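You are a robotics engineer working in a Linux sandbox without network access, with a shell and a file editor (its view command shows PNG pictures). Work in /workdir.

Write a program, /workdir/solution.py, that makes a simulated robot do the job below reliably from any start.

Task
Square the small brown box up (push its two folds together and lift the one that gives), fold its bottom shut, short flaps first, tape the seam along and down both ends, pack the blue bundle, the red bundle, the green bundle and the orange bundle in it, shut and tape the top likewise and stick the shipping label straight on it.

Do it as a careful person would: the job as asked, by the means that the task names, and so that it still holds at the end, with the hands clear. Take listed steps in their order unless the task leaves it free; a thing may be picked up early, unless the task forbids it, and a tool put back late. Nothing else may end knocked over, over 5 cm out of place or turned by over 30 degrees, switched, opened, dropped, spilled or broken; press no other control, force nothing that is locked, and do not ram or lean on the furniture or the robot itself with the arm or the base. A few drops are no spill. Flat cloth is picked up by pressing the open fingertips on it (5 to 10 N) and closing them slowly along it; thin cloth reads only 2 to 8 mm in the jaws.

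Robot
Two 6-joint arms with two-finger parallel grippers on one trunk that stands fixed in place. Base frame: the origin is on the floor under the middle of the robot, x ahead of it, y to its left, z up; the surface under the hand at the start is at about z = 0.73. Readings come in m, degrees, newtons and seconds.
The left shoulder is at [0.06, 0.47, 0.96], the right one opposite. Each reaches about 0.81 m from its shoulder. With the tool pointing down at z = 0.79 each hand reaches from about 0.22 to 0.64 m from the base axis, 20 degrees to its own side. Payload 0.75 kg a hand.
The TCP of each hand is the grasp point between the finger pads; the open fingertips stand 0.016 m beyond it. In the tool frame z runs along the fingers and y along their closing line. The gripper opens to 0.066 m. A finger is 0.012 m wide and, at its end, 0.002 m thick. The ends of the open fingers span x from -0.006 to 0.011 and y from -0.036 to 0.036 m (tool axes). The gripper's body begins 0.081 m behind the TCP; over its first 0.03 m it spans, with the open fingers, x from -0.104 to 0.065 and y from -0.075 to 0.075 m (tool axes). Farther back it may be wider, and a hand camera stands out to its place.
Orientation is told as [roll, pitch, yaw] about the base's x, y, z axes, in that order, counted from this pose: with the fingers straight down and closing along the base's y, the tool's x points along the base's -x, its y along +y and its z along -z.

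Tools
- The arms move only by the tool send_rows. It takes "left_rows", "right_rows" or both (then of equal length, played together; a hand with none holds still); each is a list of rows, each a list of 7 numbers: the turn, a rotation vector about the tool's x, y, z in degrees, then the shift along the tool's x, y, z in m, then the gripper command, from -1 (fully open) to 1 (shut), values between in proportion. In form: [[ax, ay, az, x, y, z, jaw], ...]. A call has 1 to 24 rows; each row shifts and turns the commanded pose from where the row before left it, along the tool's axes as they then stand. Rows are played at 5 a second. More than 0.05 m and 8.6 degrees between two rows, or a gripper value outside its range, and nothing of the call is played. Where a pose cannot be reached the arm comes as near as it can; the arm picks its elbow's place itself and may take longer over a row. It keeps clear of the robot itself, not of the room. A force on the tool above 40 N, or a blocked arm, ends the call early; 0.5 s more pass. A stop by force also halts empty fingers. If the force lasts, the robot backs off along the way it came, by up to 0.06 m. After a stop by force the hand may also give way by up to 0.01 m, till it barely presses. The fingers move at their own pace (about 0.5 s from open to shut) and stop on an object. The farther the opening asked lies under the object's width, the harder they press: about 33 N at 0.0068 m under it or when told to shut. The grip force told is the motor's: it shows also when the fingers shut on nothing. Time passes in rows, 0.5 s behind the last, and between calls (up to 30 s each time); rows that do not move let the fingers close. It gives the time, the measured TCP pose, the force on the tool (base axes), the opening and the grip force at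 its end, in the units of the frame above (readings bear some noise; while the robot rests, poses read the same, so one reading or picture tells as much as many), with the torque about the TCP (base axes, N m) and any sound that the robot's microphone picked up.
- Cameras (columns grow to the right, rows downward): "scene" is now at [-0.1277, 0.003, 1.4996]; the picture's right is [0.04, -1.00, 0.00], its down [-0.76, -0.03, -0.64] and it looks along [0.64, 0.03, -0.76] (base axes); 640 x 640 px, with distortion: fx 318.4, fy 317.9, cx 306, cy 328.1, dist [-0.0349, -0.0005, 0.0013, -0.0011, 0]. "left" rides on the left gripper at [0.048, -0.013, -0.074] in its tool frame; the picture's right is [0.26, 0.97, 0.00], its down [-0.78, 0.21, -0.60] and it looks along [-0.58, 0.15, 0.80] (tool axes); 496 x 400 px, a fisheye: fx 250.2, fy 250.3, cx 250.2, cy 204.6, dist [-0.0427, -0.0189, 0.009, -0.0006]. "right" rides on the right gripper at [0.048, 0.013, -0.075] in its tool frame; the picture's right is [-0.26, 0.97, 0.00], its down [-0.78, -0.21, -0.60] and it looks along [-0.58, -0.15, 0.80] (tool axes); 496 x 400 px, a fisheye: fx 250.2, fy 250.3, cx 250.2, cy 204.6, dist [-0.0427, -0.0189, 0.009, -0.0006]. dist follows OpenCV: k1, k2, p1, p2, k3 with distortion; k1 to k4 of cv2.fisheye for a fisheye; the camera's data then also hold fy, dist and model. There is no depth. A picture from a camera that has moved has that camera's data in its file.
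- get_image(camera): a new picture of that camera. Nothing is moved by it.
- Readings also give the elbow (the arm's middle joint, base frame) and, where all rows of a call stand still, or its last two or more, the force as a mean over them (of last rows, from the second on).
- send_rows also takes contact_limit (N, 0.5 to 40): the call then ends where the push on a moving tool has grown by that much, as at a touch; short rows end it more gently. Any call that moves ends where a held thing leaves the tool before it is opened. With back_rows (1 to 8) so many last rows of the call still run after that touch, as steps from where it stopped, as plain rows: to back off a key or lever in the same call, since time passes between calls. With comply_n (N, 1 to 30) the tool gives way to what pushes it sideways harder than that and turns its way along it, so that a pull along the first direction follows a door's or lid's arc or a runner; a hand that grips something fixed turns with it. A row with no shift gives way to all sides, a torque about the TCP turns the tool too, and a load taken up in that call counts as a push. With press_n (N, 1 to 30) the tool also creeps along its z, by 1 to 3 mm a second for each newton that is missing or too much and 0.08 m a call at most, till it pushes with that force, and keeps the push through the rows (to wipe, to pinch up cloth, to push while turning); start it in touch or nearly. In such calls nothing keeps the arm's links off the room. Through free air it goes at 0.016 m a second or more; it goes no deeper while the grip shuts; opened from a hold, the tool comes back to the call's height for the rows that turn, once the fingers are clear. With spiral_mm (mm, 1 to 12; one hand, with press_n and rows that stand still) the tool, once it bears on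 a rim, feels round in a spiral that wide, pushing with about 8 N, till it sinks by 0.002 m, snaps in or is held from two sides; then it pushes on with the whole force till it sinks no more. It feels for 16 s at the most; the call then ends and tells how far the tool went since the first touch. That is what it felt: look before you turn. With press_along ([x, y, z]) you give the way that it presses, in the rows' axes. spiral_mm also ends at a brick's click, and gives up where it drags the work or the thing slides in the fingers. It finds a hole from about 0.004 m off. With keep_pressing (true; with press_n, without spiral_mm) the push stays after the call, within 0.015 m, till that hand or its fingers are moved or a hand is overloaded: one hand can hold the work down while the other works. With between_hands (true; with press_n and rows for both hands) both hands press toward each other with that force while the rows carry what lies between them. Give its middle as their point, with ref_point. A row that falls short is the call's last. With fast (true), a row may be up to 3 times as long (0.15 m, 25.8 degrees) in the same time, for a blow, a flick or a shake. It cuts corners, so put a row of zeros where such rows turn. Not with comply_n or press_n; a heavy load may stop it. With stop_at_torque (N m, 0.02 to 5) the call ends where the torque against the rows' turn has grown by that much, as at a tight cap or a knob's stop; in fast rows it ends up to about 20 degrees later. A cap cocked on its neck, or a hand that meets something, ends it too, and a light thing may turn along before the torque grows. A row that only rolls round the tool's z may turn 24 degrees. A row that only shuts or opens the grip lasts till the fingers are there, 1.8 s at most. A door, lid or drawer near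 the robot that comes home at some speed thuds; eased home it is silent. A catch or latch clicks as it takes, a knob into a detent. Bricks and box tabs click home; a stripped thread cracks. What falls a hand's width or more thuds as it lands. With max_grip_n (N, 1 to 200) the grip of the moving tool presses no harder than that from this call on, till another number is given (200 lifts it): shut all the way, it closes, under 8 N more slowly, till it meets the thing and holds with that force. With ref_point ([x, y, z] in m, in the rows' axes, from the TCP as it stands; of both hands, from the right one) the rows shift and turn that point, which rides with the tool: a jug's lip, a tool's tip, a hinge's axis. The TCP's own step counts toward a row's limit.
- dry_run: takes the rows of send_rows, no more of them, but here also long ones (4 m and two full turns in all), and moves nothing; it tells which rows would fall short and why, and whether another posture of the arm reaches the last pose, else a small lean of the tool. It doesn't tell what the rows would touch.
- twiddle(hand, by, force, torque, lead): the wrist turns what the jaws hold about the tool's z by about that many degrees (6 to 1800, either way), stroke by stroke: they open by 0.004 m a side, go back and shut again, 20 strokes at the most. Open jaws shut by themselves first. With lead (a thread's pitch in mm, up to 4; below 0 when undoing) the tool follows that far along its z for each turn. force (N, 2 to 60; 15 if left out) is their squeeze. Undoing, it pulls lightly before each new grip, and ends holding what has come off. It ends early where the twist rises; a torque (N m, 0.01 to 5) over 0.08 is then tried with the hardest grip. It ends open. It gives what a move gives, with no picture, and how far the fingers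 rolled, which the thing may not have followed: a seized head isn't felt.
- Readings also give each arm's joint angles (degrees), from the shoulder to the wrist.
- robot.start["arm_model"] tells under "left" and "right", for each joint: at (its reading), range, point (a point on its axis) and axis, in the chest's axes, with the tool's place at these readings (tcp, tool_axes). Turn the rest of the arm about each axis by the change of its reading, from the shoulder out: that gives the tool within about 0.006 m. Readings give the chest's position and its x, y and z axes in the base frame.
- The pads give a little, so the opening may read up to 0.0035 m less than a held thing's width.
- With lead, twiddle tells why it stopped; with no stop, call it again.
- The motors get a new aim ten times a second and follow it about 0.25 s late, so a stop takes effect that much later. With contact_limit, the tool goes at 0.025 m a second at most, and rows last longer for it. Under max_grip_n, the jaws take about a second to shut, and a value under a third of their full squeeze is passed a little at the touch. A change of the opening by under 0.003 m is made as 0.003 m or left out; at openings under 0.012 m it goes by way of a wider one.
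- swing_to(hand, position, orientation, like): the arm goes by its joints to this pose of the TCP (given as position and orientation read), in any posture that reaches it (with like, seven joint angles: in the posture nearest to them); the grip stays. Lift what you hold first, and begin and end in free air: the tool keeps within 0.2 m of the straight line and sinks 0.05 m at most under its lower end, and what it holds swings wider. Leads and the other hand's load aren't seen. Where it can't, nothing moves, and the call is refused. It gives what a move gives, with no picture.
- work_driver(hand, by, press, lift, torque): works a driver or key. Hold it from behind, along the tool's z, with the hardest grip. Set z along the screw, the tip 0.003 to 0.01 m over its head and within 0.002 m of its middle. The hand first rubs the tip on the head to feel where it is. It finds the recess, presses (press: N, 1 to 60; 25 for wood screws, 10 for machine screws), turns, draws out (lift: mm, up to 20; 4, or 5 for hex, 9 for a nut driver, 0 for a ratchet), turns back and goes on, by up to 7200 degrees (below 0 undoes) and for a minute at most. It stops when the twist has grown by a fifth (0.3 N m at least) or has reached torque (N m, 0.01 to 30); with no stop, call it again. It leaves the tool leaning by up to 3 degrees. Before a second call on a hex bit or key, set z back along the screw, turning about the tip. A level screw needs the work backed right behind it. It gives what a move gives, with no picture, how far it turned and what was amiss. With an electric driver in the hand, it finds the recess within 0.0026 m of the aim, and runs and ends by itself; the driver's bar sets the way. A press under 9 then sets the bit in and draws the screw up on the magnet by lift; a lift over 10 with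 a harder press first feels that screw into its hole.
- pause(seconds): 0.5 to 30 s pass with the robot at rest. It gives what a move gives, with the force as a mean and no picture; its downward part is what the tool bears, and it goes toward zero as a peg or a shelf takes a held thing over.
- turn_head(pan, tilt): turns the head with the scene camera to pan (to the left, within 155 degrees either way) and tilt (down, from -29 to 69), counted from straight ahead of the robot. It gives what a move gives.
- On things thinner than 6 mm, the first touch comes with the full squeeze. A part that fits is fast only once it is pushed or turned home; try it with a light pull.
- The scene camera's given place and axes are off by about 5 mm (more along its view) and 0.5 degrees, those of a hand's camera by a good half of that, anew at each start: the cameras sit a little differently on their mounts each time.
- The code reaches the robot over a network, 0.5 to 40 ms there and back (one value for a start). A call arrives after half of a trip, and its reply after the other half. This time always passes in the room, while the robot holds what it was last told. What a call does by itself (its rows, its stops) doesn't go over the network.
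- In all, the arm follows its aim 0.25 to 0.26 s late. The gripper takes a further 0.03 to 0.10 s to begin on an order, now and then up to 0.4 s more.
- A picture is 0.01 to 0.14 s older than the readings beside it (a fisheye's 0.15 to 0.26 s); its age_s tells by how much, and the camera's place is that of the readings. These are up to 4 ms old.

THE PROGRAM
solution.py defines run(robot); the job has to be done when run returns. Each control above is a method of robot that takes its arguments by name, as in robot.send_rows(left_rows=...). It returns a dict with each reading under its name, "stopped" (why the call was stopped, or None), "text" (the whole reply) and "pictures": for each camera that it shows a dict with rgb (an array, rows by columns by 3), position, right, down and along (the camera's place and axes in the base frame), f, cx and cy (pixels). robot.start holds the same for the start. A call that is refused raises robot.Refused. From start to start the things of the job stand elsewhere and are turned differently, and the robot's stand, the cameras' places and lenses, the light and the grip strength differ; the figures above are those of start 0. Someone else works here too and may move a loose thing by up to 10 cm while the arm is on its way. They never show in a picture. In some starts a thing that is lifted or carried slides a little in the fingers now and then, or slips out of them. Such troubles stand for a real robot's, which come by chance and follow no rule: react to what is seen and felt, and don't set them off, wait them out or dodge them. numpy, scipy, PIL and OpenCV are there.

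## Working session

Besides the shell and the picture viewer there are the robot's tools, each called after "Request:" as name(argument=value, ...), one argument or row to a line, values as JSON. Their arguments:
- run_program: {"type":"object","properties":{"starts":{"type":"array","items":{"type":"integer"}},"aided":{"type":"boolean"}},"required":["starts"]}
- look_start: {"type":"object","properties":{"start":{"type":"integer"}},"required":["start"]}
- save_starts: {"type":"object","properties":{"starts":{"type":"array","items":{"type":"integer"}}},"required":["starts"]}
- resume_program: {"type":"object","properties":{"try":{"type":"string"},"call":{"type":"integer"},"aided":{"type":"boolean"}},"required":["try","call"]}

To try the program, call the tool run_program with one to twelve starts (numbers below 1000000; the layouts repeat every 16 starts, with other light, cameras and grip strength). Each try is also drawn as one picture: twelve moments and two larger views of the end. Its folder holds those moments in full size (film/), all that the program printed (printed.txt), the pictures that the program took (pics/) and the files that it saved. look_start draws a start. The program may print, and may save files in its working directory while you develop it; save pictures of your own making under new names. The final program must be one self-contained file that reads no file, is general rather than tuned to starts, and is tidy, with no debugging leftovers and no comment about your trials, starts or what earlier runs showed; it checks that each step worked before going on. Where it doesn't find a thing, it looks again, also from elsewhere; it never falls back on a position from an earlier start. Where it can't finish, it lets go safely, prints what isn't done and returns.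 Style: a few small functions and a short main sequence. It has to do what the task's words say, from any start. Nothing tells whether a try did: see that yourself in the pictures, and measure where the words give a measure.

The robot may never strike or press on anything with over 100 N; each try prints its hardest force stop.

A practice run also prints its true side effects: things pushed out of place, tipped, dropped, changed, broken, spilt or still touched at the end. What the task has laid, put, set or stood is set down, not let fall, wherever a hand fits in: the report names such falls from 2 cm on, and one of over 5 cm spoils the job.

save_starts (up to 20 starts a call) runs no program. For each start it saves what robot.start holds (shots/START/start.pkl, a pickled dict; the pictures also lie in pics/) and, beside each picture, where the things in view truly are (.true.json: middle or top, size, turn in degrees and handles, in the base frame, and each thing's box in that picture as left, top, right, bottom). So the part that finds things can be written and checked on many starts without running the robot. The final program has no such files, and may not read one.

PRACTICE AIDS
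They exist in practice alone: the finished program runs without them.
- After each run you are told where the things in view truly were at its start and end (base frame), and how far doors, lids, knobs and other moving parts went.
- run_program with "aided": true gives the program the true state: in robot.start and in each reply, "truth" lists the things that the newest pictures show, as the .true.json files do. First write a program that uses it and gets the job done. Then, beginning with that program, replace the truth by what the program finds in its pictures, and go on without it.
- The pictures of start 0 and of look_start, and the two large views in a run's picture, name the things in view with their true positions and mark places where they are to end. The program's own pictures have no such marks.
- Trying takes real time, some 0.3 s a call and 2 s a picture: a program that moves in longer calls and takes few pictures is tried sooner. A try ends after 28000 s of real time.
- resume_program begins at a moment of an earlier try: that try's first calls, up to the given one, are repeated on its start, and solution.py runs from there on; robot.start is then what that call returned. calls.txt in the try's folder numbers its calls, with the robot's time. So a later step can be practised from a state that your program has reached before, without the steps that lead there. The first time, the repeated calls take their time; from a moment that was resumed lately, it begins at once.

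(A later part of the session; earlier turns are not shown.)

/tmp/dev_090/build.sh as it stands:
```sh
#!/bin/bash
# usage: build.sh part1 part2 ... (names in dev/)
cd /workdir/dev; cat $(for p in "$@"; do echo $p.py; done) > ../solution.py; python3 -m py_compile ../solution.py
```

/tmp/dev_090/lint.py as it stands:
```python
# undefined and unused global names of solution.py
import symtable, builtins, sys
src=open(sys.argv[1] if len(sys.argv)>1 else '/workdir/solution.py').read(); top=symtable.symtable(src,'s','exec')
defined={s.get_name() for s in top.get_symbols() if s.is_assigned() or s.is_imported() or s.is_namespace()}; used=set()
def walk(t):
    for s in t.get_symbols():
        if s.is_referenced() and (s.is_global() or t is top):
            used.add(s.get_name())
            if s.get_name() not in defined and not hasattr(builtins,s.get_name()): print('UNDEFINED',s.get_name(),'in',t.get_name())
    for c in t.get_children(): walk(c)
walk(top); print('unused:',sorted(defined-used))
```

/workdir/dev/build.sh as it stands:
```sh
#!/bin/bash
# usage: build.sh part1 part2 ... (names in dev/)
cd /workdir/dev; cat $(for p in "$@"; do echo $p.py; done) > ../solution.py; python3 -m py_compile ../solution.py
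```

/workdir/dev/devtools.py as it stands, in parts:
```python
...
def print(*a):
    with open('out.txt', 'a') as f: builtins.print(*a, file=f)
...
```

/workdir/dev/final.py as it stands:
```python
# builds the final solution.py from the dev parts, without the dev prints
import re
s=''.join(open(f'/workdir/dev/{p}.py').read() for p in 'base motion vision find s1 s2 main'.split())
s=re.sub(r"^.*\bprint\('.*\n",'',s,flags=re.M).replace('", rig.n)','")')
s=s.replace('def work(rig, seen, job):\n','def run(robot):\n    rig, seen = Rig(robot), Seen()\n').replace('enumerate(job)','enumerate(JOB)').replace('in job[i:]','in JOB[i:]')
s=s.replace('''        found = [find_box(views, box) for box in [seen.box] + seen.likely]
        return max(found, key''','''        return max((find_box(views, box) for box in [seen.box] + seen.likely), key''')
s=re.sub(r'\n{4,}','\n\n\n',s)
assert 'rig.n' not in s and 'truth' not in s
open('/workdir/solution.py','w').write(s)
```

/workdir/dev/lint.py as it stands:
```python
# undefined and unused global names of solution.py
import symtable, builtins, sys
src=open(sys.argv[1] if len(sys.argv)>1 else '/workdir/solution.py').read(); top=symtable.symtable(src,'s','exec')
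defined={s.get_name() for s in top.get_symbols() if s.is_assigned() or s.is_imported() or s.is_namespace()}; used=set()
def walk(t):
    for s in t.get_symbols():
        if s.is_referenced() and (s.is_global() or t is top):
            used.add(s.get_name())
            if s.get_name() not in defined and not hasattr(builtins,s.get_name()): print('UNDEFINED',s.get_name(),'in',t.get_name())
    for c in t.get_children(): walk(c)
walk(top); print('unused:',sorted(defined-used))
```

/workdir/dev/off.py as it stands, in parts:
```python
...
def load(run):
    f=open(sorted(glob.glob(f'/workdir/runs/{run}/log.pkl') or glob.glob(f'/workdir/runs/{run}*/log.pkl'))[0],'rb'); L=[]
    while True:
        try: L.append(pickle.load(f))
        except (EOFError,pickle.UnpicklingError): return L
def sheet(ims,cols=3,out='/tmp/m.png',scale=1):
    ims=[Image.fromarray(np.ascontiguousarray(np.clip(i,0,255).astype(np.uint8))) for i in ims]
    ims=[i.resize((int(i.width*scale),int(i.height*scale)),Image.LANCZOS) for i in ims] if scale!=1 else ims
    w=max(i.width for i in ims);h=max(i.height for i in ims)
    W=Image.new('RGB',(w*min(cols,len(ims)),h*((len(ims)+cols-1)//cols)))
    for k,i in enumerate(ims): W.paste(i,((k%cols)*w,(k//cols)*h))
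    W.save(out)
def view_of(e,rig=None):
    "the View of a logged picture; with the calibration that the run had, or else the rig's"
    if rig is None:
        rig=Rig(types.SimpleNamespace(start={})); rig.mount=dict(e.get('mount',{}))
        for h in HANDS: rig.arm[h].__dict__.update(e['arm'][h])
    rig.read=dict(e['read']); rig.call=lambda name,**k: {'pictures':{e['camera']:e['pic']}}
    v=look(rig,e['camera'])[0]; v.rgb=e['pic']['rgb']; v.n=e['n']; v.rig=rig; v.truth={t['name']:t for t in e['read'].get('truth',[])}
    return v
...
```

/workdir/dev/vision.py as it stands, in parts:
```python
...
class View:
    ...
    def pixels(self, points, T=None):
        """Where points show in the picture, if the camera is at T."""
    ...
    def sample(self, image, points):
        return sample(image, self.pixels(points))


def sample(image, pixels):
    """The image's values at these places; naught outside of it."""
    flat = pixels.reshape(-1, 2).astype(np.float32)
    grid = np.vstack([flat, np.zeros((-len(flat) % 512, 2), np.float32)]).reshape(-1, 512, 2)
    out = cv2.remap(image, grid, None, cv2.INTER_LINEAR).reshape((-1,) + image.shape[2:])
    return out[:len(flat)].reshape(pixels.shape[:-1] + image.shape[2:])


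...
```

View /tmp/m.png

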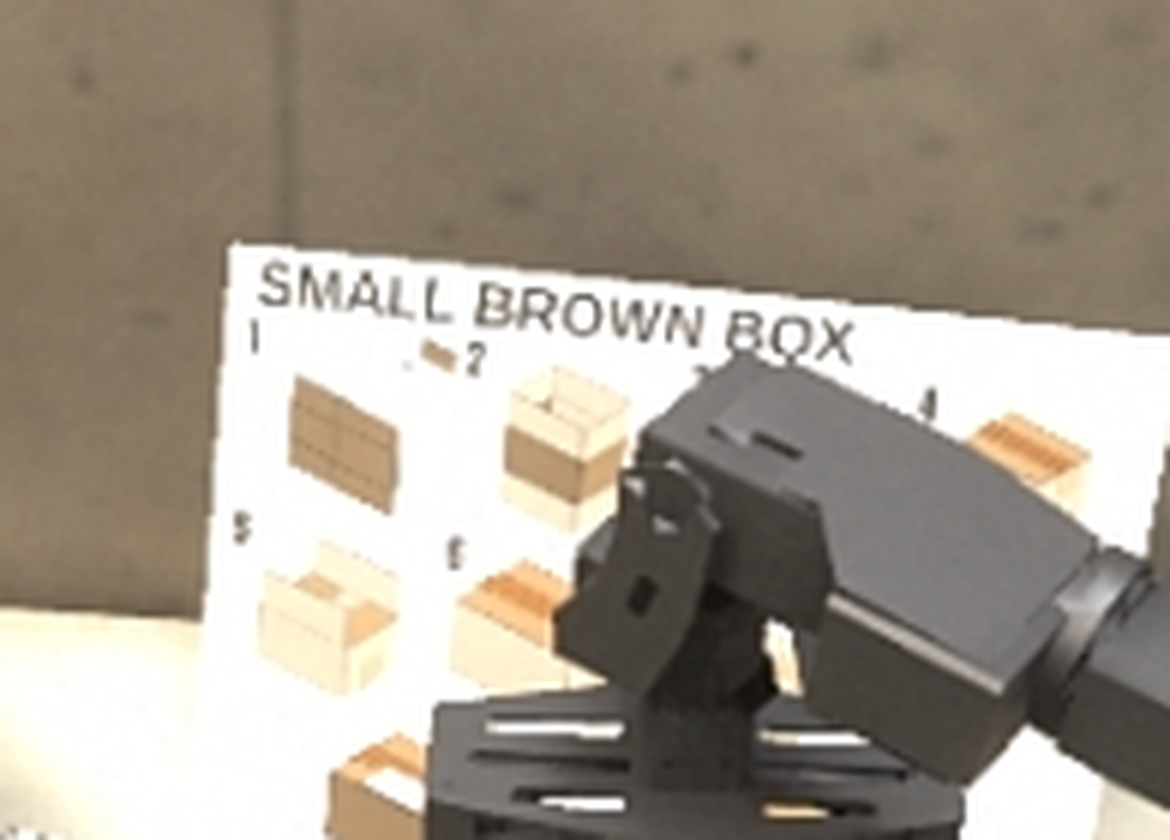

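```bash
cd /workdir; python3 - <<'E'
exec(open('dev/off.py').read())
L=[e for e in load('090_start81') if 'pic' in e and e['n']<60]
V=[view_of(e) for e in L]
# leaflet: middle (0.735,-0.06,0.863), leaning back a little
best=[]
u,w=np.meshgrid(np.linspace(0.2,-0.2,800),np.linspace(0.15,-0.15,600))
P=np.array([0.735,-0.06,0.863])+u[...,None]*Y+w[...,None]*np.array([0.26,0,0.966])
ims=[]
for v in V:
    im=v.sample(v.rgb.astype(np.float32),P); px=v.pixels(P[[0,-1],[0,-1]])
    best.append(((im.min(axis=2)>110).mean()*np.linalg.norm(px[0]-px[1]),v.n,im))
best.sort(key=lambda b:-b[0]); print([(round(b[0]),b[1]) for b in best[:4]]); sheet([b[2] for b in best[:2]],2)
E
```

```text
[(173, 36), (157, 26), (155, 13), (154, 7)]
```

View /tmp/m.png

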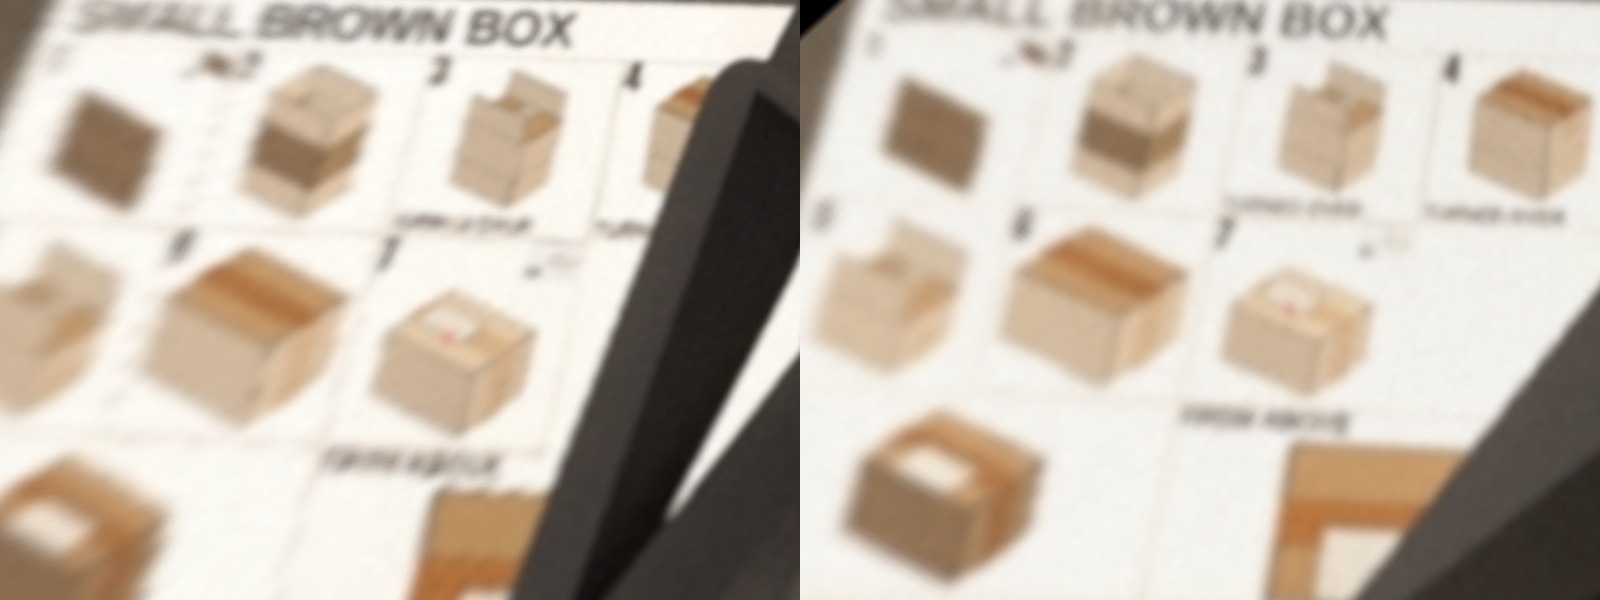

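```bash
cd /workdir; dev/build.sh base motion vision find s1 s2 main devtools t3; python3 dev/lint.py
```

```text
unused: ['resume', 'run', 'time']
```

Request:
run_program(
  starts=[112,113,114,115,116,117,118,119,120,121,122,123],
  aided=true,
)

```text
start 112: the program ran to its end; ended at 1205 s after 982 calls; force stops 0; side effects: none; picture: runs/094_start112/film.png
truly, at the start (base frame, m): small brown box middle [0.374, -0.004, 0.732], turned -67.0 degrees; blue bundle middle [0.308, 0.216, 0.78], turned -81.0 degrees; small brown box inside top [0.324, -0.025, 0.816], turned -67.0 degrees; red bundle middle [0.46, 0.269, 0.78], turned 17.0 degrees; green bundle middle [0.622, 0.327, 0.78], turned 106.0 degrees; orange bundle middle [0.476, 0.171, 0.78], turned -3.0 degrees; shipping label middle [0.463, -0.37, 0.805], turned -90.0 degrees; small brown box back bottom flap middle [0.345, -0.196, 0.741], turned to 0.0 degrees (shut 90.0, open 0.0); small brown box back wall middle [0.439, -0.155, 0.741], turned to 178.0 degrees (shut 90.0, open 0.0); small brown box front bottom flap middle [0.28, -0.044, 0.732], turned to 0.0 degrees (shut 90.0, open 0.0); small brown box left bottom flap middle [0.273, -0.017, 0.739], turned to 0.0 degrees (shut 90.0, open 0.0); small brown box left wall middle [0.364, 0.022, 0.739], turned to 2.0 degrees (shut 90.0, open 0.0); small brown box back top flap middle [0.534, -0.115, 0.741], turned to 0.0 degrees (shut 90.0, open 0.0); small brown box left top flap middle [0.454, 0.061, 0.739], turned to 0.0 degrees (shut 90.0, open 0.0); small brown box front top flap middle [0.469, 0.037, 0.732], turned to 0.0 degrees (shut 90.0, open 0.0); label feeder middle [0.489, -0.37, 0.767], turned -90.0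 degrees
truly, at the end (base frame, m): small brown box middle [0.436, 0.005, 0.792], turned -32.0 degrees; shipping label middle [0.369, -0.097, 0.855], turned 59.0 degrees; label feeder middle [0.489, -0.37, 0.767], turned -90.0 degrees; red tape gun middle [0.48, -0.582, 0.759], turned 18.0 degrees; small brown box back top flap middle [0.37, -0.103, 0.853], turned to 90.2 degrees (shut 90.0, open 0.0); small brown box back wall middle [0.348, -0.139, 0.792], turned to 90.8 degrees (shut 90.0, open 0.0); small brown box right top flap middle [0.451, -0.104, 0.849], turned to 89.9 degrees (shut 90.0, open 0.0)
truly, parts that move: small brown box back bottom flap turns from 90 (shut) to 0 (open) degrees: 0 at the start, 0 to 90.3 on the way, 90 at the end; small brown box back wall turns from 90 (shut) to 0 (open) degrees: 178 at the start, 45 to 178 on the way, 90.8 at the end; small brown box front bottom flap turns from 90 (shut) to 0 (open) degrees: 0 at the start, 0 to 90.3 on the way, 90 at the end; small brown box left bottom flap turns from 90 (shut) to 0 (open) degrees: 0 at the start, 0 to 144.3 on the way, 89.7 at the end; small brown box left wall turns from 90 (shut) to 0 (open) degrees: 2 at the start, 2 to 135 on the way, 89.2 at the end; small brown box back top flap turns from 90 (shut) to 0 (open) degrees: 0 at the start, -1.4 to 90.3 on the way, 90.2 at the end; small brown box left top flap turns from 90 (shut) to 0 (open) degrees: 0 at the start, -1.3 to 100.1 on the way, 89.9 at the end; small brown box front top flap turns from 90 (shut) to 0 (open) degrees: 0 at the start, 0 to 90.3 on the way, 90.2 at the end

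start 113: the program ran to its end; ended at 1210 s after 965 calls; force stops 0; side effects: none; picture: runs/094_start113/film.png
truly, at the start (base frame, m): blue bundle middle [0.309, 0.308, 0.78], turned 121.0 degrees; small brown box inside top [0.391, 0.022, 0.816], turned -90.0 degrees; red bundle middle [0.416, 0.26, 0.78], turned -91.0 degrees; green bundle middle [0.501, 0.26, 0.78], turned -89.0 degrees; orange bundle middle [0.61, 0.306, 0.78], turned 31.0 degrees; shipping label middle [0.521, -0.34, 0.805], turned -90.0 degrees; small brown box back bottom flap middle [0.343, -0.142, 0.741], turned to 0.0 degrees (shut 90.0, open 0.0); small brown box front bottom flap middle [0.343, 0.022, 0.732], turned to 0.0 degrees (shut 90.0, open 0.0); small brown box left bottom flap middle [0.347, 0.05, 0.739], turned to 0.0 degrees (shut 90.0, open 0.0); small brown box back wall middle [0.446, -0.142, 0.741], turned to 178.0 degrees (shut 90.0, open 0.0); small brown box left wall middle [0.446, 0.05, 0.739], turned to 2.0 degrees (shut 90.0, open 0.0); small brown box back top flap middle [0.549, -0.142, 0.741], turned to 0.0 degrees (shut 90.0, open 0.0); small brown box left top flap middle [0.545, 0.05, 0.739], turned to 0.0 degrees (shut 90.0, open 0.0); small brown box front top flap middle [0.549, 0.022, 0.732], turned to 0.0 degrees (shut 90.0, open 0.0)
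truly, at the end (base frame, m): small brown box middle [0.427, 0.003, 0.792], turned -33.0 degrees; shipping label middle [0.365, -0.105, 0.855], turned 57.0 degrees; red tape gun middle [0.469, -0.496, 0.759], turned 3.0 degrees; label feeder middle [0.547, -0.34, 0.767], turned -90.0 degrees; small brown box back top flap middle [0.361, -0.105, 0.853], turned to 90.2 degrees (shut 90.0, open 0.0); small brown box back wall middle [0.338, -0.141, 0.792], turned to 91.4 degrees (shut 90.0, open 0.0); small brown box right top flap middle [0.441, -0.108, 0.849], turned to 89.9 degrees (shut 90.0, open 0.0); small brown box right wall middle [0.476, -0.13, 0.792], turned to 88.6 degrees (shut 90.0, open 0.0)
truly, parts that move: small brown box back bottom flap turns from 90 (shut) to 0 (open) degrees: 0 at the start, -1.8 to 90.3 on the way, 90 at the end; small brown box front bottom flap turns from 90 (shut) to 0 (open) degrees: 0 at the start, -1.8 to 90.3 on the way, 90 at the end; small brown box left bottom flap turns from 90 (shut) to 0 (open) degrees: 0 at the start, -1.1 to 144.7 on the way, 89.7 at the end; small brown box back wall turns from 90 (shut) to 0 (open) degrees: 178 at the start, 45 to 178 on the way, 91.4 at the end; small brown box left wall turns from 90 (shut) to 0 (open) degrees: 2 at the start, 2 to 135 on the way, 88.6 at the end; small brown box back top flap turns from 90 (shut) to 0 (open) degrees: 0 at the start, -0.8 to 90.3 on the way, 90.2 at the end; small brown box left top flap turns from 90 (shut) to 0 (open) degrees: 0 at the start, -0.8 to 99.7 on the way, 89.9 at the end; small brown box front top flap turns from 90 (shut) to 0 (open) degrees: 0 at the start, 0 to 90.3 on the way, 90.2 at the end

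start 114: the program ran to its end; ended at 1230 s after 983 calls; force stops 0; side effects: none; picture: runs/094_start114/film.png
truly, at the start (base frame, m): blue bundle middle [0.331, 0.26, 0.78], turned -88.0 degrees; small brown box inside top [0.391, 0.022, 0.816], turned -90.0 degrees; red bundle middle [0.433, 0.305, 0.78], turned 116.0 degrees; green bundle middle [0.531, 0.269, 0.78], turned -101.0 degrees; orange bundle middle [0.657, 0.312, 0.78], turned -161.0 degrees; shipping label middle [0.521, -0.34, 0.805], turned -90.0 degrees; small brown box front bottom flap middle [0.343, 0.022, 0.732], turned to 0.0 degrees (shut 90.0, open 0.0); small brown box left bottom flap middle [0.347, 0.05, 0.739], turned to 0.0 degrees (shut 90.0, open 0.0); small brown box back bottom flap middle [0.343, -0.142, 0.741], turned to 0.0 degrees (shut 90.0, open 0.0); small brown box left wall middle [0.446, 0.05, 0.739], turned to 2.0 degrees (shut 90.0, open 0.0); small brown box back wall middle [0.446, -0.142, 0.741], turned to 178.0 degrees (shut 90.0, open 0.0); small brown box left top flap middle [0.545, 0.05, 0.739], turned to 0.0 degrees (shut 90.0, open 0.0); small brown box front top flap middle [0.549, 0.022, 0.732], turned to 0.0 degrees (shut 90.0, open 0.0); small brown box back top flap middle [0.549, -0.142, 0.741], turned to 0.0 degrees (shut 90.0, open 0.0)
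truly, at the end (base frame, m): small brown box middle [0.427, 0.009, 0.792], turned -33.0 degrees; shipping label middle [0.362, -0.097, 0.855], turned 56.0 degrees; red tape gun middle [0.472, -0.5, 0.759], turned 4.0 degrees; label feeder middle [0.547, -0.34, 0.767], turned -90.0 degrees; small brown box back top flap middle [0.363, -0.1, 0.853], turned to 90.2 degrees (shut 90.0, open 0.0); small brown box back wall middle [0.34, -0.135, 0.792], turned to 92.1 degrees (shut 90.0, open 0.0); small brown box right top flap middle [0.442, -0.103, 0.849], turned to 89.9 degrees (shut 90.0, open 0.0); small brown box right wall middle [0.477, -0.124, 0.792], turned to 87.9 degrees (shut 90.0, open 0.0)
truly, parts that move: small brown box front bottom flap turns from 90 (shut) to 0 (open) degrees: 0 at the start, 0 to 90.3 on the way, 90 at the end; small brown box left bottom flap turns from 90 (shut) to 0 (open) degrees: 0 at the start, -0.6 to 143.8 on the way, 89.7 at the end; small brown box back bottom flap turns from 90 (shut) to 0 (open) degrees: 0 at the start, 0 to 90.3 on the way, 90 at the end; small brown box left wall turns from 90 (shut) to 0 (open) degrees: 2 at the start, 2 to 135 on the way, 87.9 at the end; small brown box back wall turns from 90 (shut) to 0 (open) degrees: 178 at the start, 45 to 178 on the way, 92.1 at the end; small brown box left top flap turns from 90 (shut) to 0 (open) degrees: 0 at the start, -0.3 to 99.7 on the way, 89.9 at the end; small brown box front top flap turns from 90 (shut) to 0 (open) degrees: 0 at the start, -0.7 to 90.3 on the way, 90.2 at the end; small brown box back top flap turns from 90 (shut) to 0 (open) degrees: 0 at the start, -0.6 to 90.3 on the way, 90.2 at the end

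start 115: the program ran to its end; ended at 1225 s after 984 calls; force stops 0; side effects: none; picture: runs/094_start115/film.png
truly, at the start (base frame, m): small brown box middle [0.446, 0.072, 0.732], turned -90.0 degrees; blue bundle middle [0.28, 0.12, 0.78], turned 89.0 degrees; small brown box inside top [0.391, 0.072, 0.816], turned -90.0 degrees; red bundle middle [0.352, 0.299, 0.78], turned -39.0 degrees; green bundle middle [0.505, 0.282, 0.78], turned -95.0 degrees; orange bundle middle [0.636, 0.353, 0.78], turned -141.0 degrees; shipping label middle [0.391, -0.267, 0.805], turned -105.0 degrees; small brown box back bottom flap middle [0.343, -0.092, 0.741], turned to 0.0 degrees (shut 90.0, open 0.0); small brown box back wall middle [0.446, -0.092, 0.741], turned to 178.0 degrees (shut 90.0, open 0.0); small brown box front bottom flap middle [0.343, 0.072, 0.732], turned to 0.0 degrees (shut 90.0, open 0.0); label feeder middle [0.416, -0.274, 0.767], turned -105.0 degrees; small brown box left bottom flap middle [0.347, 0.1, 0.739], turned to 0.0 degrees (shut 90.0, open 0.0); small brown box back top flap middle [0.549, -0.092, 0.741], turned to 0.0 degrees (shut 90.0, open 0.0); small brown box left wall middle [0.446, 0.1, 0.739], turned to 2.0 degrees (shut 90.0, open 0.0); small brown box front top flap middle [0.549, 0.072, 0.732], turned to 0.0 degrees (shut 90.0, open 0.0); small brown box left top flap middle [0.545, 0.1, 0.739], turned to 0.0 degrees (shut 90.0, open 0.0)
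truly, at the end (base frame, m): small brown box middle [0.434, 0.022, 0.792], turned -32.0 degrees; shipping label middle [0.374, -0.086, 0.855], turned 58.0 degrees; label feeder middle [0.416, -0.274, 0.767], turned -104.0 degrees; red tape gun middle [0.529, -0.443, 0.759], turned -6.0 degrees; small brown box back top flap middle [0.372, -0.088, 0.853], turned to 90.2 degrees (shut 90.0, open 0.0); small brown box back wall middle [0.35, -0.124, 0.792], turned to 92.1 degrees (shut 90.0, open 0.0); small brown box right top flap middle [0.45, -0.089, 0.849], turned to 89.9 degrees (shut 90.0, open 0.0)
truly, parts that move: small brown box back bottom flap turns from 90 (shut) to 0 (open) degrees: 0 at the start, 0 to 90.3 on the way, 90 at the end; small brown box back wall turns from 90 (shut) to 0 (open) degrees: 178 at the start, 45 to 178 on the way, 92.1 at the end; small brown box front bottom flap turns from 90 (shut) to 0 (open) degrees: 0 at the start, 0 to 90.3 on the way, 90 at the end; small brown box left bottom flap turns from 90 (shut) to 0 (open) degrees: 0 at the start, -1.3 to 144.4 on the way, 89.7 at the end; small brown box back top flap turns from 90 (shut) to 0 (open) degrees: 0 at the start, -1.9 to 90.3 on the way, 90.2 at the end; small brown box left wall turns from 90 (shut) to 0 (open) degrees: 2 at the start, 2 to 135 on the way, 87.9 at the end; small brown box front top flap turns from 90 (shut) to 0 (open) degrees: 0 at the start, -0.1 to 90.3 on the way, 90.2 at the end; small brown box left top flap turns from 90 (shut) to 0 (open) degrees: 0 at the start, -0.7 to 100.2 on the way, 89.9 at the end

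start 116: the program ran to its end; ended at 1203 s after 960 calls; force stops 0; side effects: none; picture: runs/094_start116/film.png
truly, at the start (base frame, m): small brown box middle [0.422, 0.032, 0.732], turned -90.0 degrees; blue bundle middle [0.298, 0.221, 0.78], turned -96.0 degrees; small brown box inside top [0.368, 0.032, 0.816], turned -90.0 degrees; red bundle middle [0.424, 0.239, 0.78], turned 94.0 degrees; green bundle middle [0.554, 0.274, 0.78], turned 75.0 degrees; orange bundle middle [0.662, 0.271, 0.78], turned 96.0 degrees; shipping label middle [0.48, -0.323, 0.805], turned -99.0 degrees; small brown box back bottom flap middle [0.319, -0.133, 0.741], turned to 0.0 degrees (shut 90.0, open 0.0); small brown box back wall middle [0.422, -0.133, 0.741], turned to 178.0 degrees (shut 90.0, open 0.0); small brown box front bottom flap middle [0.32, 0.032, 0.732], turned to 0.0 degrees (shut 90.0, open 0.0); small brown box left bottom flap middle [0.324, 0.06, 0.739], turned to 0.0 degrees (shut 90.0, open 0.0); small brown box left wall middle [0.422, 0.06, 0.739], turned to 2.0 degrees (shut 90.0, open 0.0); small brown box back top flap middle [0.525, -0.133, 0.741], turned to 0.0 degrees (shut 90.0, open 0.0); small brown box front top flap middle [0.525, 0.032, 0.732], turned to 0.0 degrees (shut 90.0, open 0.0); small brown box left top flap middle [0.521, 0.059, 0.739], turned to 0.0 degrees (shut 90.0, open 0.0); label feeder middle [0.506, -0.328, 0.767], turned -99.0 degrees
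truly, at the end (base frame, m): small brown box middle [0.429, -0.001, 0.792], turned -35.0 degrees; shipping label middle [0.358, -0.108, 0.855], turned 56.0 degrees; red tape gun middle [0.444, -0.514, 0.759], turned 9.0 degrees; label feeder middle [0.506, -0.328, 0.767], turned -99.0 degrees; small brown box back top flap middle [0.359, -0.107, 0.853], turned to 90.2 degrees (shut 90.0, open 0.0); small brown box right top flap middle [0.439, -0.112, 0.849], turned to 89.9 degrees (shut 90.0, open 0.0); small brown box back wall middle [0.335, -0.141, 0.792], turned to 91.3 degrees (shut 90.0, open 0.0); small brown box right wall middle [0.474, -0.136, 0.792], turned to 88.7 degrees (shut 90.0, open 0.0)
truly, parts that move: small brown box back bottom flap turns from 90 (shut) to 0 (open) degrees: 0 at the start, 0 to 90.3 on the way, 90 at the end; small brown box back wall turns from 90 (shut) to 0 (open) degrees: 178 at the start, 45 to 178 on the way, 91.3 at the end; small brown box front bottom flap turns from 90 (shut) to 0 (open) degrees: 0 at the start, 0 to 90.3 on the way, 90 at the end; small brown box left bottom flap turns from 90 (shut) to 0 (open) degrees: 0 at the start, -1.2 to 144 on the way, 89.7 at the end; small brown box left wall turns from 90 (shut) to 0 (open) degrees: 2 at the start, 2 to 135 on the way, 88.7 at the end; small brown box back top flap turns from 90 (shut) to 0 (open) degrees: 0 at the start, -0.3 to 90.3 on the way, 90.2 at the end; small brown box front top flap turns from 90 (shut) to 0 (open) degrees: 0 at the start, -0.8 to 90.3 on the way, 90.2 at the end; small brown box left top flap turns from 90 (shut) to 0 (open) degrees: 0 at the start, -1.8 to 100.1 on the way, 89.9 at the end

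start 117: the program ran to its end; ended at 1244 s after 1009 calls; force stops 0; side effects: none; picture: runs/094_start117/film.png
truly, at the start (base frame, m): small brown box middle [0.446, 0.072, 0.732], turned -90.0 degrees; blue bundle middle [0.3, 0.284, 0.78], turned -77.0 degrees; small brown box inside top [0.391, 0.072, 0.816], turned -90.0 degrees; red bundle middle [0.401, 0.361, 0.78], turned 96.0 degrees; green bundle middle [0.498, 0.233, 0.78], turned -14.0 degrees; orange bundle middle [0.663, 0.321, 0.78], turned 45.0 degrees; shipping label middle [0.49, -0.265, 0.805], turned -93.0 degrees; small brown box back bottom flap middle [0.343, -0.092, 0.741], turned to 0.0 degrees (shut 90.0, open 0.0); small brown box front bottom flap middle [0.343, 0.072, 0.732], turned to 0.0 degrees (shut 90.0, open 0.0); small brown box left bottom flap middle [0.347, 0.1, 0.739], turned to 0.0 degrees (shut 90.0, open 0.0); small brown box back wall middle [0.446, -0.092, 0.741], turned to 178.0 degrees (shut 90.0, open 0.0); small brown box left wall middle [0.446, 0.1, 0.739], turned to 2.0 degrees (shut 90.0, open 0.0); small brown box back top flap middle [0.549, -0.092, 0.741], turned to 0.0 degrees (shut 90.0, open 0.0); small brown box left top flap middle [0.545, 0.1, 0.739], turned to 0.0 degrees (shut 90.0, open 0.0); small brown box front top flap middle [0.549, 0.072, 0.732], turned to 0.0 degrees (shut 90.0, open 0.0)
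truly, at the end (base frame, m): small brown box middle [0.435, 0.022, 0.792], turned -32.0 degrees; shipping label middle [0.373, -0.088, 0.855], turned 59.0 degrees; red tape gun middle [0.49, -0.491, 0.759], turned 23.0 degrees; label feeder middle [0.516, -0.267, 0.767], turned -93.0 degrees; small brown box back top flap middle [0.374, -0.089, 0.853], turned to 90.2 degrees (shut 90.0, open 0.0); small brown box back wall middle [0.351, -0.125, 0.792], turned to 92.0 degrees (shut 90.0, open 0.0); small brown box right top flap middle [0.452, -0.089, 0.849], turned to 89.9 degrees (shut 90.0, open 0.0)
truly, parts that move: small brown box back bottom flap turns from 90 (shut) to 0 (open) degrees: 0 at the start, 0 to 90.3 on the way, 90 at the end; small brown box front bottom flap turns from 90 (shut) to 0 (open) degrees: 0 at the start, 0 to 90.3 on the way, 90 at the end; small brown box left bottom flap turns from 90 (shut) to 0 (open) degrees: 0 at the start, -1.1 to 143.3 on the way, 89.7 at the end; small brown box back wall turns from 90 (shut) to 0 (open) degrees: 178 at the start, 45 to 178 on the way, 92 at the end; small brown box left wall turns from 90 (shut) to 0 (open) degrees: 2 at the start, 2 to 135 on the way, 88 at the end; small brown box back top flap turns from 90 (shut) to 0 (open) degrees: 0 at the start, -1.5 to 90.3 on the way, 90.2 at the end; small brown box left top flap turns from 90 (shut) to 0 (open) degrees: 0 at the start, -1.1 to 99 on the way, 89.9 at the end; small brown box front top flap turns from 90 (shut) to 0 (open) degrees: 0 at the start, 0 to 90.3 on the way, 90.2 at the end

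start 118: the program ran to its end; ended at 1231 s after 975 calls; force stops 0; side effects: none; picture: runs/094_start118/film.png
truly, at the start (base frame, m): blue bundle middle [0.312, 0.346, 0.78], turned 113.0 degrees; small brown box inside top [0.391, 0.073, 0.816], turned -90.0 degrees; red bundle middle [0.409, 0.339, 0.78], turned 91.0 degrees; green bundle middle [0.501, 0.31, 0.78], turned -89.0 degrees; orange bundle middle [0.611, 0.317, 0.78], turned -138.0 degrees; shipping label middle [0.521, -0.29, 0.805], turned -90.0 degrees; small brown box back bottom flap middle [0.343, -0.092, 0.741], turned to 0.0 degrees (shut 90.0, open 0.0); small brown box back wall middle [0.446, -0.092, 0.741], turned to 178.0 degrees (shut 90.0, open 0.0); small brown box front bottom flap middle [0.343, 0.073, 0.732], turned to 0.0 degrees (shut 90.0, open 0.0); small brown box left bottom flap middle [0.347, 0.1, 0.739], turned to 0.0 degrees (shut 90.0, open 0.0); small brown box left wall middle [0.446, 0.1, 0.739], turned to 2.0 degrees (shut 90.0, open 0.0); small brown box back top flap middle [0.549, -0.092, 0.741], turned to 0.0 degrees (shut 90.0, open 0.0); small brown box front top flap middle [0.549, 0.073, 0.732], turned to 0.0 degrees (shut 90.0, open 0.0); small brown box left top flap middle [0.545, 0.1, 0.739], turned to 0.0 degrees (shut 90.0, open 0.0); label feeder middle [0.547, -0.29, 0.767], turned -90.0 degrees; leaflet middle [0.735, -0.01, 0.863], turned -90.0 degrees
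truly, at the end (base frame, m): small brown box middle [0.434, 0.013, 0.792], turned -31.0 degrees; shipping label middle [0.377, -0.097, 0.855], turned 59.0 degrees; red tape gun middle [0.479, -0.447, 0.759], turned 6.0 degrees; label feeder middle [0.547, -0.29, 0.767], turned -90.0 degrees; small brown box back top flap middle [0.374, -0.098, 0.853], turned to 90.2 degrees (shut 90.0, open 0.0); small brown box back wall middle [0.353, -0.134, 0.792], turned to 92.0 degrees (shut 90.0, open 0.0); small brown box right top flap middle [0.453, -0.097, 0.849], turned to 89.9 degrees (shut 90.0, open 0.0)
truly, parts that move: small brown box back bottom flap turns from 90 (shut) to 0 (open) degrees: 0 at the start, 0 to 90.3 on the way, 90 at the end; small brown box back wall turns from 90 (shut) to 0 (open) degrees: 178 at the start, 45 to 178 on the way, 92 at the end; small brown box front bottom flap turns from 90 (shut) to 0 (open) degrees: 0 at the start, 0 to 90.3 on the way, 90 at the end; small brown box left bottom flap turns from 90 (shut) to 0 (open) degrees: 0 at the start, -1.8 to 143.5 on the way, 89.7 at the end; small brown box left wall turns from 90 (shut) to 0 (open) degrees: 2 at the start, 2 to 135 on the way, 88 at the end; small brown box back top flap turns from 90 (shut) to 0 (open) degrees: 0 at the start, -0.1 to 90.3 on the way, 90.2 at the end; small brown box front top flap turns from 90 (shut) to 0 (open) degrees: 0 at the start, -1.3 to 90.3 on the way, 90.1 at the end; small brown box left top flap turns from 90 (shut) to 0 (open) degrees: 0 at the start, -1.6 to 100.6 on the way, 89.9 at the end

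start 119: the program ran to its end; ended at 1259 s after 1009 calls; force stops 0; side effects: none; picture: runs/094_start119/film.png
truly, at the start (base frame, m): small brown box middle [0.473, 0.027, 0.732], turned -91.0 degrees; blue bundle middle [0.309, 0.264, 0.78], turned 77.0 degrees; small brown box inside top [0.419, 0.028, 0.816], turned -91.0 degrees; red bundle middle [0.408, 0.236, 0.78], turned -106.0 degrees; green bundle middle [0.508, 0.23, 0.78], turned -98.0 degrees; orange bundle middle [0.7, 0.248, 0.78], turned 48.0 degrees; shipping label middle [0.487, -0.315, 0.805], turned -98.0 degrees; small brown box front bottom flap middle [0.371, 0.029, 0.732], turned to 0.0 degrees (shut 90.0, open 0.0); small brown box back bottom flap middle [0.368, -0.136, 0.741], turned to 0.0 degrees (shut 90.0, open 0.0); small brown box left bottom flap middle [0.375, 0.056, 0.739], turned to 0.0 degrees (shut 90.0, open 0.0); small brown box left wall middle [0.474, 0.055, 0.739], turned to 2.0 degrees (shut 90.0, open 0.0); small brown box back wall middle [0.471, -0.138, 0.741], turned to 178.0 degrees (shut 90.0, open 0.0); small brown box left top flap middle [0.572, 0.053, 0.739], turned to 0.0 degrees (shut 90.0, open 0.0); small brown box front top flap middle [0.576, 0.026, 0.732], turned to 0.0 degrees (shut 90.0, open 0.0); small brown box back top flap middle [0.573, -0.139, 0.741], turned to 0.0 degrees (shut 90.0, open 0.0)
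truly, at the end (base frame, m): small brown box middle [0.427, 0.002, 0.792], turned -33.0 degrees; shipping label middle [0.364, -0.106, 0.855], turned 58.0 degrees; red tape gun middle [0.481, -0.541, 0.759], turned -6.0 degrees; label feeder middle [0.512, -0.319, 0.767], turned -98.0 degrees; small brown box back top flap middle [0.364, -0.108, 0.853], turned to 90.2 degrees (shut 90.0, open 0.0); small brown box back wall middle [0.341, -0.143, 0.792], turned to 92.2 degrees (shut 90.0, open 0.0); small brown box right top flap middle [0.442, -0.109, 0.849], turned to 89.9 degrees (shut 90.0, open 0.0); small brown box right wall middle [0.479, -0.13, 0.792], turned to 87.9 degrees (shut 90.0, open 0.0)
truly, parts that move: small brown box front bottom flap turns from 90 (shut) to 0 (open) degrees: 0 at the start, 0 to 90.3 on the way, 90 at the end; small brown box back bottom flap turns from 90 (shut) to 0 (open) degrees: 0 at the start, 0 to 90.3 on the way, 90 at the end; small brown box left bottom flap turns from 90 (shut) to 0 (open) degrees: 0 at the start, -0.8 to 144.7 on the way, 89.7 at the end; small brown box left wall turns from 90 (shut) to 0 (open) degrees: 2 at the start, 2 to 135 on the way, 87.9 at the end; small brown box back wall turns from 90 (shut) to 0 (open) degrees: 178 at the start, 45 to 178 on the way, 92.2 at the end; small brown box left top flap turns from 90 (shut) to 0 (open) degrees: 0 at the start, -1.1 to 97.3 on the way, 89.9 at the end; small brown box front top flap turns from 90 (shut) to 0 (open) degrees: 0 at the start, 0 to 90.3 on the way, 90.2 at the end; small brown box back top flap turns from 90 (shut) to 0 (open) degrees: 0 at the start, -0.3 to 90.3 on the way, 90.2 at the end

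start 120: the program ran to its end; ended at 1218 s after 1000 calls; force stops 0; side effects: none; picture: runs/094_start120/film.png
truly, at the start (base frame, m): small brown box middle [0.404, -0.047, 0.732], turned -72.0 degrees; blue bundle middle [0.312, 0.208, 0.78], turned 91.0 degrees; small brown box inside top [0.352, -0.064, 0.816], turned -72.0 degrees; red bundle middle [0.423, 0.192, 0.78], turned -90.0 degrees; green bundle middle [0.524, 0.172, 0.78], turned -96.0 degrees; orange bundle middle [0.64, 0.235, 0.78], turned 87.0 degrees; shipping label middle [0.529, -0.364, 0.805], turned -98.0 degrees; small brown box left bottom flap middle [0.302, -0.051, 0.739], turned to 0.0 degrees (shut 90.0, open 0.0); small brown box front bottom flap middle [0.307, -0.079, 0.732], turned to 0.0 degrees (shut 90.0, open 0.0); small brown box left wall middle [0.396, -0.021, 0.739], turned to 2.0 degrees (shut 90.0, open 0.0); small brown box back bottom flap middle [0.358, -0.236, 0.741], turned to 0.0 degrees (shut 90.0, open 0.0); small brown box back wall middle [0.456, -0.204, 0.741], turned to 178.0 degrees (shut 90.0, open 0.0); small brown box left top flap middle [0.489, 0.01, 0.739], turned to 0.0 degrees (shut 90.0, open 0.0); small brown box front top flap middle [0.502, -0.015, 0.732], turned to -0.0 degrees (shut 90.0, open 0.0); small brown box back top flap middle [0.553, -0.172, 0.741], turned to 0.0 degrees (shut 90.0, open 0.0); label feeder middle [0.555, -0.368, 0.767], turned -98.0 degrees
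truly, at the end (base frame, m): small brown box middle [0.433, 0.006, 0.792], turned -34.0 degrees; shipping label middle [0.359, -0.094, 0.855], turned 56.0 degrees; label feeder middle [0.555, -0.368, 0.767], turned -98.0 degrees; red tape gun middle [0.545, -0.58, 0.759], turned 8.0 degrees; small brown box back top flap middle [0.368, -0.103, 0.853], turned to 90.2 degrees (shut 90.0, open 0.0); small brown box back wall middle [0.345, -0.138, 0.792], turned to 92.3 degrees (shut 90.0, open 0.0); small brown box right top flap middle [0.446, -0.106, 0.849], turned to 89.9 degrees (shut 90.0, open 0.0); small brown box right wall middle [0.482, -0.128, 0.792], turned to 87.7 degrees (shut 90.0, open 0.0)
truly, parts that move: small brown box left bottom flap turns from 90 (shut) to 0 (open) degrees: 0 at the start, -1.1 to 143.6 on the way, 89.7 at the end; small brown box front bottom flap turns from 90 (shut) to 0 (open) degrees: 0 at the start, 0 to 90.3 on the way, 90 at the end; small brown box left wall turns from 90 (shut) to 0 (open) degrees: 2 at the start, 2 to 135 on the way, 87.7 at the end; small brown box back bottom flap turns from 90 (shut) to 0 (open) degrees: 0 at the start, 0 to 90.3 on the way, 90 at the end; small brown box back wall turns from 90 (shut) to 0 (open) degrees: 178 at the start, 45 to 178 on the way, 92.3 at the end; small brown box left top flap turns from 90 (shut) to 0 (open) degrees: 0 at the start, -0.7 to 99 on the way, 89.9 at the end; small brown box front top flap turns from 90 (shut) to 0 (open) degrees: -0 at the start, -1.4 to 90.3 on the way, 90.2 at the end; small brown box back top flap turns from 90 (shut) to 0 (open) degrees: 0 at the start, -1.5 to 90.3 on the way, 90.2 at the end

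start 121: the program ran to its end; ended at 1270 s after 1031 calls; force stops 0; side effects: none; picture: runs/094_start121/film.png
truly, at the start (base frame, m): blue bundle middle [0.337, 0.186, 0.78], turned 83.0 degrees; small brown box inside top [0.391, -0.028, 0.816], turned -90.0 degrees; red bundle middle [0.347, 0.302, 0.78], turned 174.0 degrees; green bundle middle [0.429, 0.176, 0.78], turned -106.0 degrees; orange bundle middle [0.631, 0.198, 0.78], turned -156.0 degrees; shipping label middle [0.521, -0.39, 0.805], turned -90.0 degrees; small brown box left bottom flap middle [0.347, 0.0, 0.739], turned to 0.0 degrees (shut 90.0, open 0.0); small brown box front bottom flap middle [0.343, -0.028, 0.732], turned to 0.0 degrees (shut 90.0, open 0.0); small brown box back bottom flap middle [0.343, -0.192, 0.741], turned to 0.0 degrees (shut 90.0, open 0.0); small brown box left wall middle [0.446, 0.0, 0.739], turned to 2.0 degrees (shut 90.0, open 0.0); small brown box back wall middle [0.446, -0.192, 0.741], turned to 178.0 degrees (shut 90.0, open 0.0); small brown box left top flap middle [0.545, 0.0, 0.739], turned to 0.0 degrees (shut 90.0, open 0.0); small brown box front top flap middle [0.549, -0.028, 0.732], turned to 0.0 degrees (shut 90.0, open 0.0); small brown box back top flap middle [0.549, -0.192, 0.741], turned to 0.0 degrees (shut 90.0, open 0.0); leaflet middle [0.735, -0.11, 0.863], turned -90.0 degrees
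truly, at the end (base frame, m): small brown box middle [0.426, 0.001, 0.792], turned -35.0 degrees; shipping label middle [0.353, -0.105, 0.855], turned 55.0 degrees; red tape gun middle [0.465, -0.552, 0.759], turned 4.0 degrees; label feeder middle [0.547, -0.39, 0.767], turned -90.0 degrees; small brown box back top flap middle [0.358, -0.106, 0.853], turned to 90.2 degrees (shut 90.0, open 0.0); small brown box right top flap middle [0.437, -0.111, 0.849], turned to 89.9 degrees (shut 90.0, open 0.0); small brown box back wall middle [0.334, -0.14, 0.792], turned to 92.0 degrees (shut 90.0, open 0.0); small brown box right wall middle [0.472, -0.134, 0.792], turned to 88.0 degrees (shut 90.0, open 0.0)
truly, parts that move: small brown box left bottom flap turns from 90 (shut) to 0 (open) degrees: 0 at the start, -1.4 to 144.1 on the way, 89.7 at the end; small brown box front bottom flap turns from 90 (shut) to 0 (open) degrees: 0 at the start, 0 to 90.3 on the way, 90 at the end; small brown box back bottom flap turns from 90 (shut) to 0 (open) degrees: 0 at the start, 0 to 90.3 on the way, 90 at the end; small brown box left wall turns from 90 (shut) to 0 (open) degrees: 2 at the start, 2 to 135 on the way, 88 at the end; small brown box back wall turns from 90 (shut) to 0 (open) degrees: 178 at the start, 45 to 178 on the way, 92 at the end; small brown box left top flap turns from 90 (shut) to 0 (open) degrees: 0 at the start, -1.7 to 99.9 on the way, 89.9 at the end; small brown box front top flap turns from 90 (shut) to 0 (open) degrees: 0 at the start, 0 to 90.3 on the way, 90.2 at the end; small brown box back top flap turns from 90 (shut) to 0 (open) degrees: 0 at the start, -0.1 to 90.3 on the way, 90.2 at the end

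start 122: the program ran to its end; ended at 1224 s after 992 calls; force stops 0; side effects: none; picture: runs/094_start122/film.png
truly, at the start (base frame, m): blue bundle middle [0.375, 0.277, 0.78], turned -120.0 degrees; small brown box inside top [0.4, -0.02, 0.816], turned -89.0 degrees; red bundle middle [0.466, 0.21, 0.78], turned -91.0 degrees; green bundle middle [0.533, 0.315, 0.78], turned -88.0 degrees; orange bundle middle [0.688, 0.216, 0.78], turned 59.0 degrees; shipping label middle [0.546, -0.38, 0.805], turned -83.0 degrees; small brown box front bottom flap middle [0.352, -0.021, 0.732], turned to 0.0 degrees (shut 90.0, open 0.0); small brown box left bottom flap middle [0.356, 0.007, 0.739], turned to 0.0 degrees (shut 90.0, open 0.0); small brown box back bottom flap middle [0.355, -0.185, 0.741], turned to 0.0 degrees (shut 90.0, open 0.0); small brown box left wall middle [0.454, 0.009, 0.739], turned to 2.0 degrees (shut 90.0, open 0.0); small brown box back wall middle [0.457, -0.184, 0.741], turned to 178.0 degrees (shut 90.0, open 0.0); small brown box left top flap middle [0.553, 0.01, 0.739], turned to 0.0 degrees (shut 90.0, open 0.0); small brown box front top flap middle [0.557, -0.018, 0.732], turned to 0.0 degrees (shut 90.0, open 0.0); small brown box back top flap middle [0.56, -0.182, 0.741], turned to 0.0 degrees (shut 90.0, open 0.0)
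truly, at the end (base frame, m): small brown box middle [0.45, 0.01, 0.792], turned -34.0 degrees; shipping label middle [0.384, -0.094, 0.855], turned 56.0 degrees; label feeder middle [0.571, -0.377, 0.767], turned -83.0 degrees; red tape gun middle [0.585, -0.591, 0.759], turned -6.0 degrees; small brown box back top flap middle [0.383, -0.097, 0.853], turned to 90.2 degrees (shut 90.0, open 0.0); small brown box back wall middle [0.359, -0.132, 0.792], turned to 91.9 degrees (shut 90.0, open 0.0); small brown box right top flap middle [0.462, -0.101, 0.849], turned to 89.9 degrees (shut 90.0, open 0.0)
truly, parts that move: small brown box front bottom flap turns from 90 (shut) to 0 (open) degrees: 0 at the start, 0 to 90.3 on the way, 90 at the end; small brown box left bottom flap turns from 90 (shut) to 0 (open) degrees: 0 at the start, -1.2 to 144.1 on the way, 89.7 at the end; small brown box back bottom flap turns from 90 (shut) to 0 (open) degrees: 0 at the start, 0 to 90.3 on the way, 90 at the end; small brown box left wall turns from 90 (shut) to 0 (open) degrees: 2 at the start, 2 to 135 on the way, 88.1 at the end; small brown box back wall turns from 90 (shut) to 0 (open) degrees: 178 at the start, 45 to 178 on the way, 91.9 at the end; small brown box left top flap turns from 90 (shut) to 0 (open) degrees: 0 at the start, -1.2 to 99.4 on the way, 89.9 at the end; small brown box front top flap turns from 90 (shut) to 0 (open) degrees: 0 at the start, 0 to 90.3 on the way, 90.2 at the end; small brown box back top flap turns from 90 (shut) to 0 (open) degrees: 0 at the start, -1.2 to 90.3 on the way, 90.2 at the end

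start 123: the program ran to its end; ended at 1182 s after 966 calls; force stops 0; side effects: none; picture: runs/094_start123/film.png
truly, at the start (base frame, m): blue bundle middle [0.311, 0.423, 0.78], turned 71.0 degrees; small brown box inside top [0.395, 0.153, 0.816], turned -91.0 degrees; red bundle middle [0.414, 0.355, 0.78], turned -113.0 degrees; green bundle middle [0.507, 0.4, 0.78], turned -96.0 degrees; orange bundle middle [0.643, 0.45, 0.78], turned 106.0 degrees; shipping label middle [0.534, -0.215, 0.805], turned -87.0 degrees; red tape gun middle [0.452, -0.393, 0.759], turned -6.0 degrees; label feeder middle [0.56, -0.214, 0.767], turned -87.0 degrees; small brown box left bottom flap middle [0.352, 0.181, 0.739], turned to 0.0 degrees (shut 90.0, open 0.0); small brown box left wall middle [0.45, 0.179, 0.739], turned to 2.0 degrees (shut 90.0, open 0.0); small brown box front bottom flap middle [0.347, 0.153, 0.732], turned to 0.0 degrees (shut 90.0, open 0.0)
truly, at the end (base frame, m): small brown box middle [0.418, 0.051, 0.792], turned -28.0 degrees; shipping label middle [0.368, -0.062, 0.855], turned 62.0 degrees; red tape gun middle [0.472, -0.401, 0.759], turned -8.0 degrees; label feeder middle [0.56, -0.214, 0.767], turned -87.0 degrees
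truly, parts that move: small brown box left bottom flap turns from 90 (shut) to 0 (open) degrees: 0 at the start, -2.2 to 143.4 on the way, 89.7 at the end; small brown box left wall turns from 90 (shut) to 0 (open) degrees: 2 at the start, 2 to 135 on the way, 88 at the end; small brown box front bottom flap turns from 90 (shut) to 0 (open) degrees: 0 at the start, 0 to 90.3 on the way, 90 at the end; small brown box left top flap turns from 90 (shut) to 0 (open) degrees: 0 at the start, -1.2 to 99.3 on the way, 89.9 at the end; small brown box front top flap turns from 90 (shut) to 0 (open) degrees: 0 at the start, -0.6 to 90.3 on the way, 90.2 at the end; small brown box back bottom flap turns from 90 (shut) to 0 (open) degrees: 0 at the start, 0 to 90.3 on the way, 90 at the end; small brown box back wall turns from 90 (shut) to 0 (open) degrees: 178 at the start, 45 to 178 on the way, 92 at the end; small brown box right bottom flap turns from 90 (shut) to 0 (open) degrees: -0 at the start, -1.2 to 143.7 on the way, 89.7 at the end
```

```bash
cd /workdir; python3 dev/final.py; for d in runs/094_*; do echo "$d: $(grep -h 'Trouble\|Not done\|All done\|EXC' $d/out.txt | cut -c1-130 | tr '\n' '|')"; done; grep -h laid runs/094_*/out.txt | sed 's/rip/r/g; s/snap/S/g; s/[ ,]*r\([ ,]*r\)*/r/g' | sort | uniq -c
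```

```text
runs/094_start112: All done.|
runs/094_start113: All done.|
runs/094_start114: All done.|
runs/094_start115: All done.|
runs/094_start116: All done.|
runs/094_start117: All done.|
runs/094_start118: All done.|
runs/094_start119: Trouble in tape_seam: stopped in row 9 (right hand): the held thing left the tool; the commanded pose is now the measured one 310|All done.|
runs/094_start120: All done.|
runs/094_start121: Trouble in tape_seam: stopped in row 5 (right hand): the held thing left the tool; the commanded pose is now the measured one 375|Trouble in tape_seam: stopped in row 1 (right hand): the held thing left the tool; the commanded pose is now the measured one 868|All done.|
runs/094_start122: All done.|
runs/094_start123: All done.|
     18    laid ['r', 'r', 'r', 'r', '', 'r', 'S', '']
      1    laid ['r', 'r', 'r', 'r', '', 'r', 'Sr, Sr, S', '']
      5    laid ['r', 'r', 'r', 'r', 'r', 'r', 'S', '']
```

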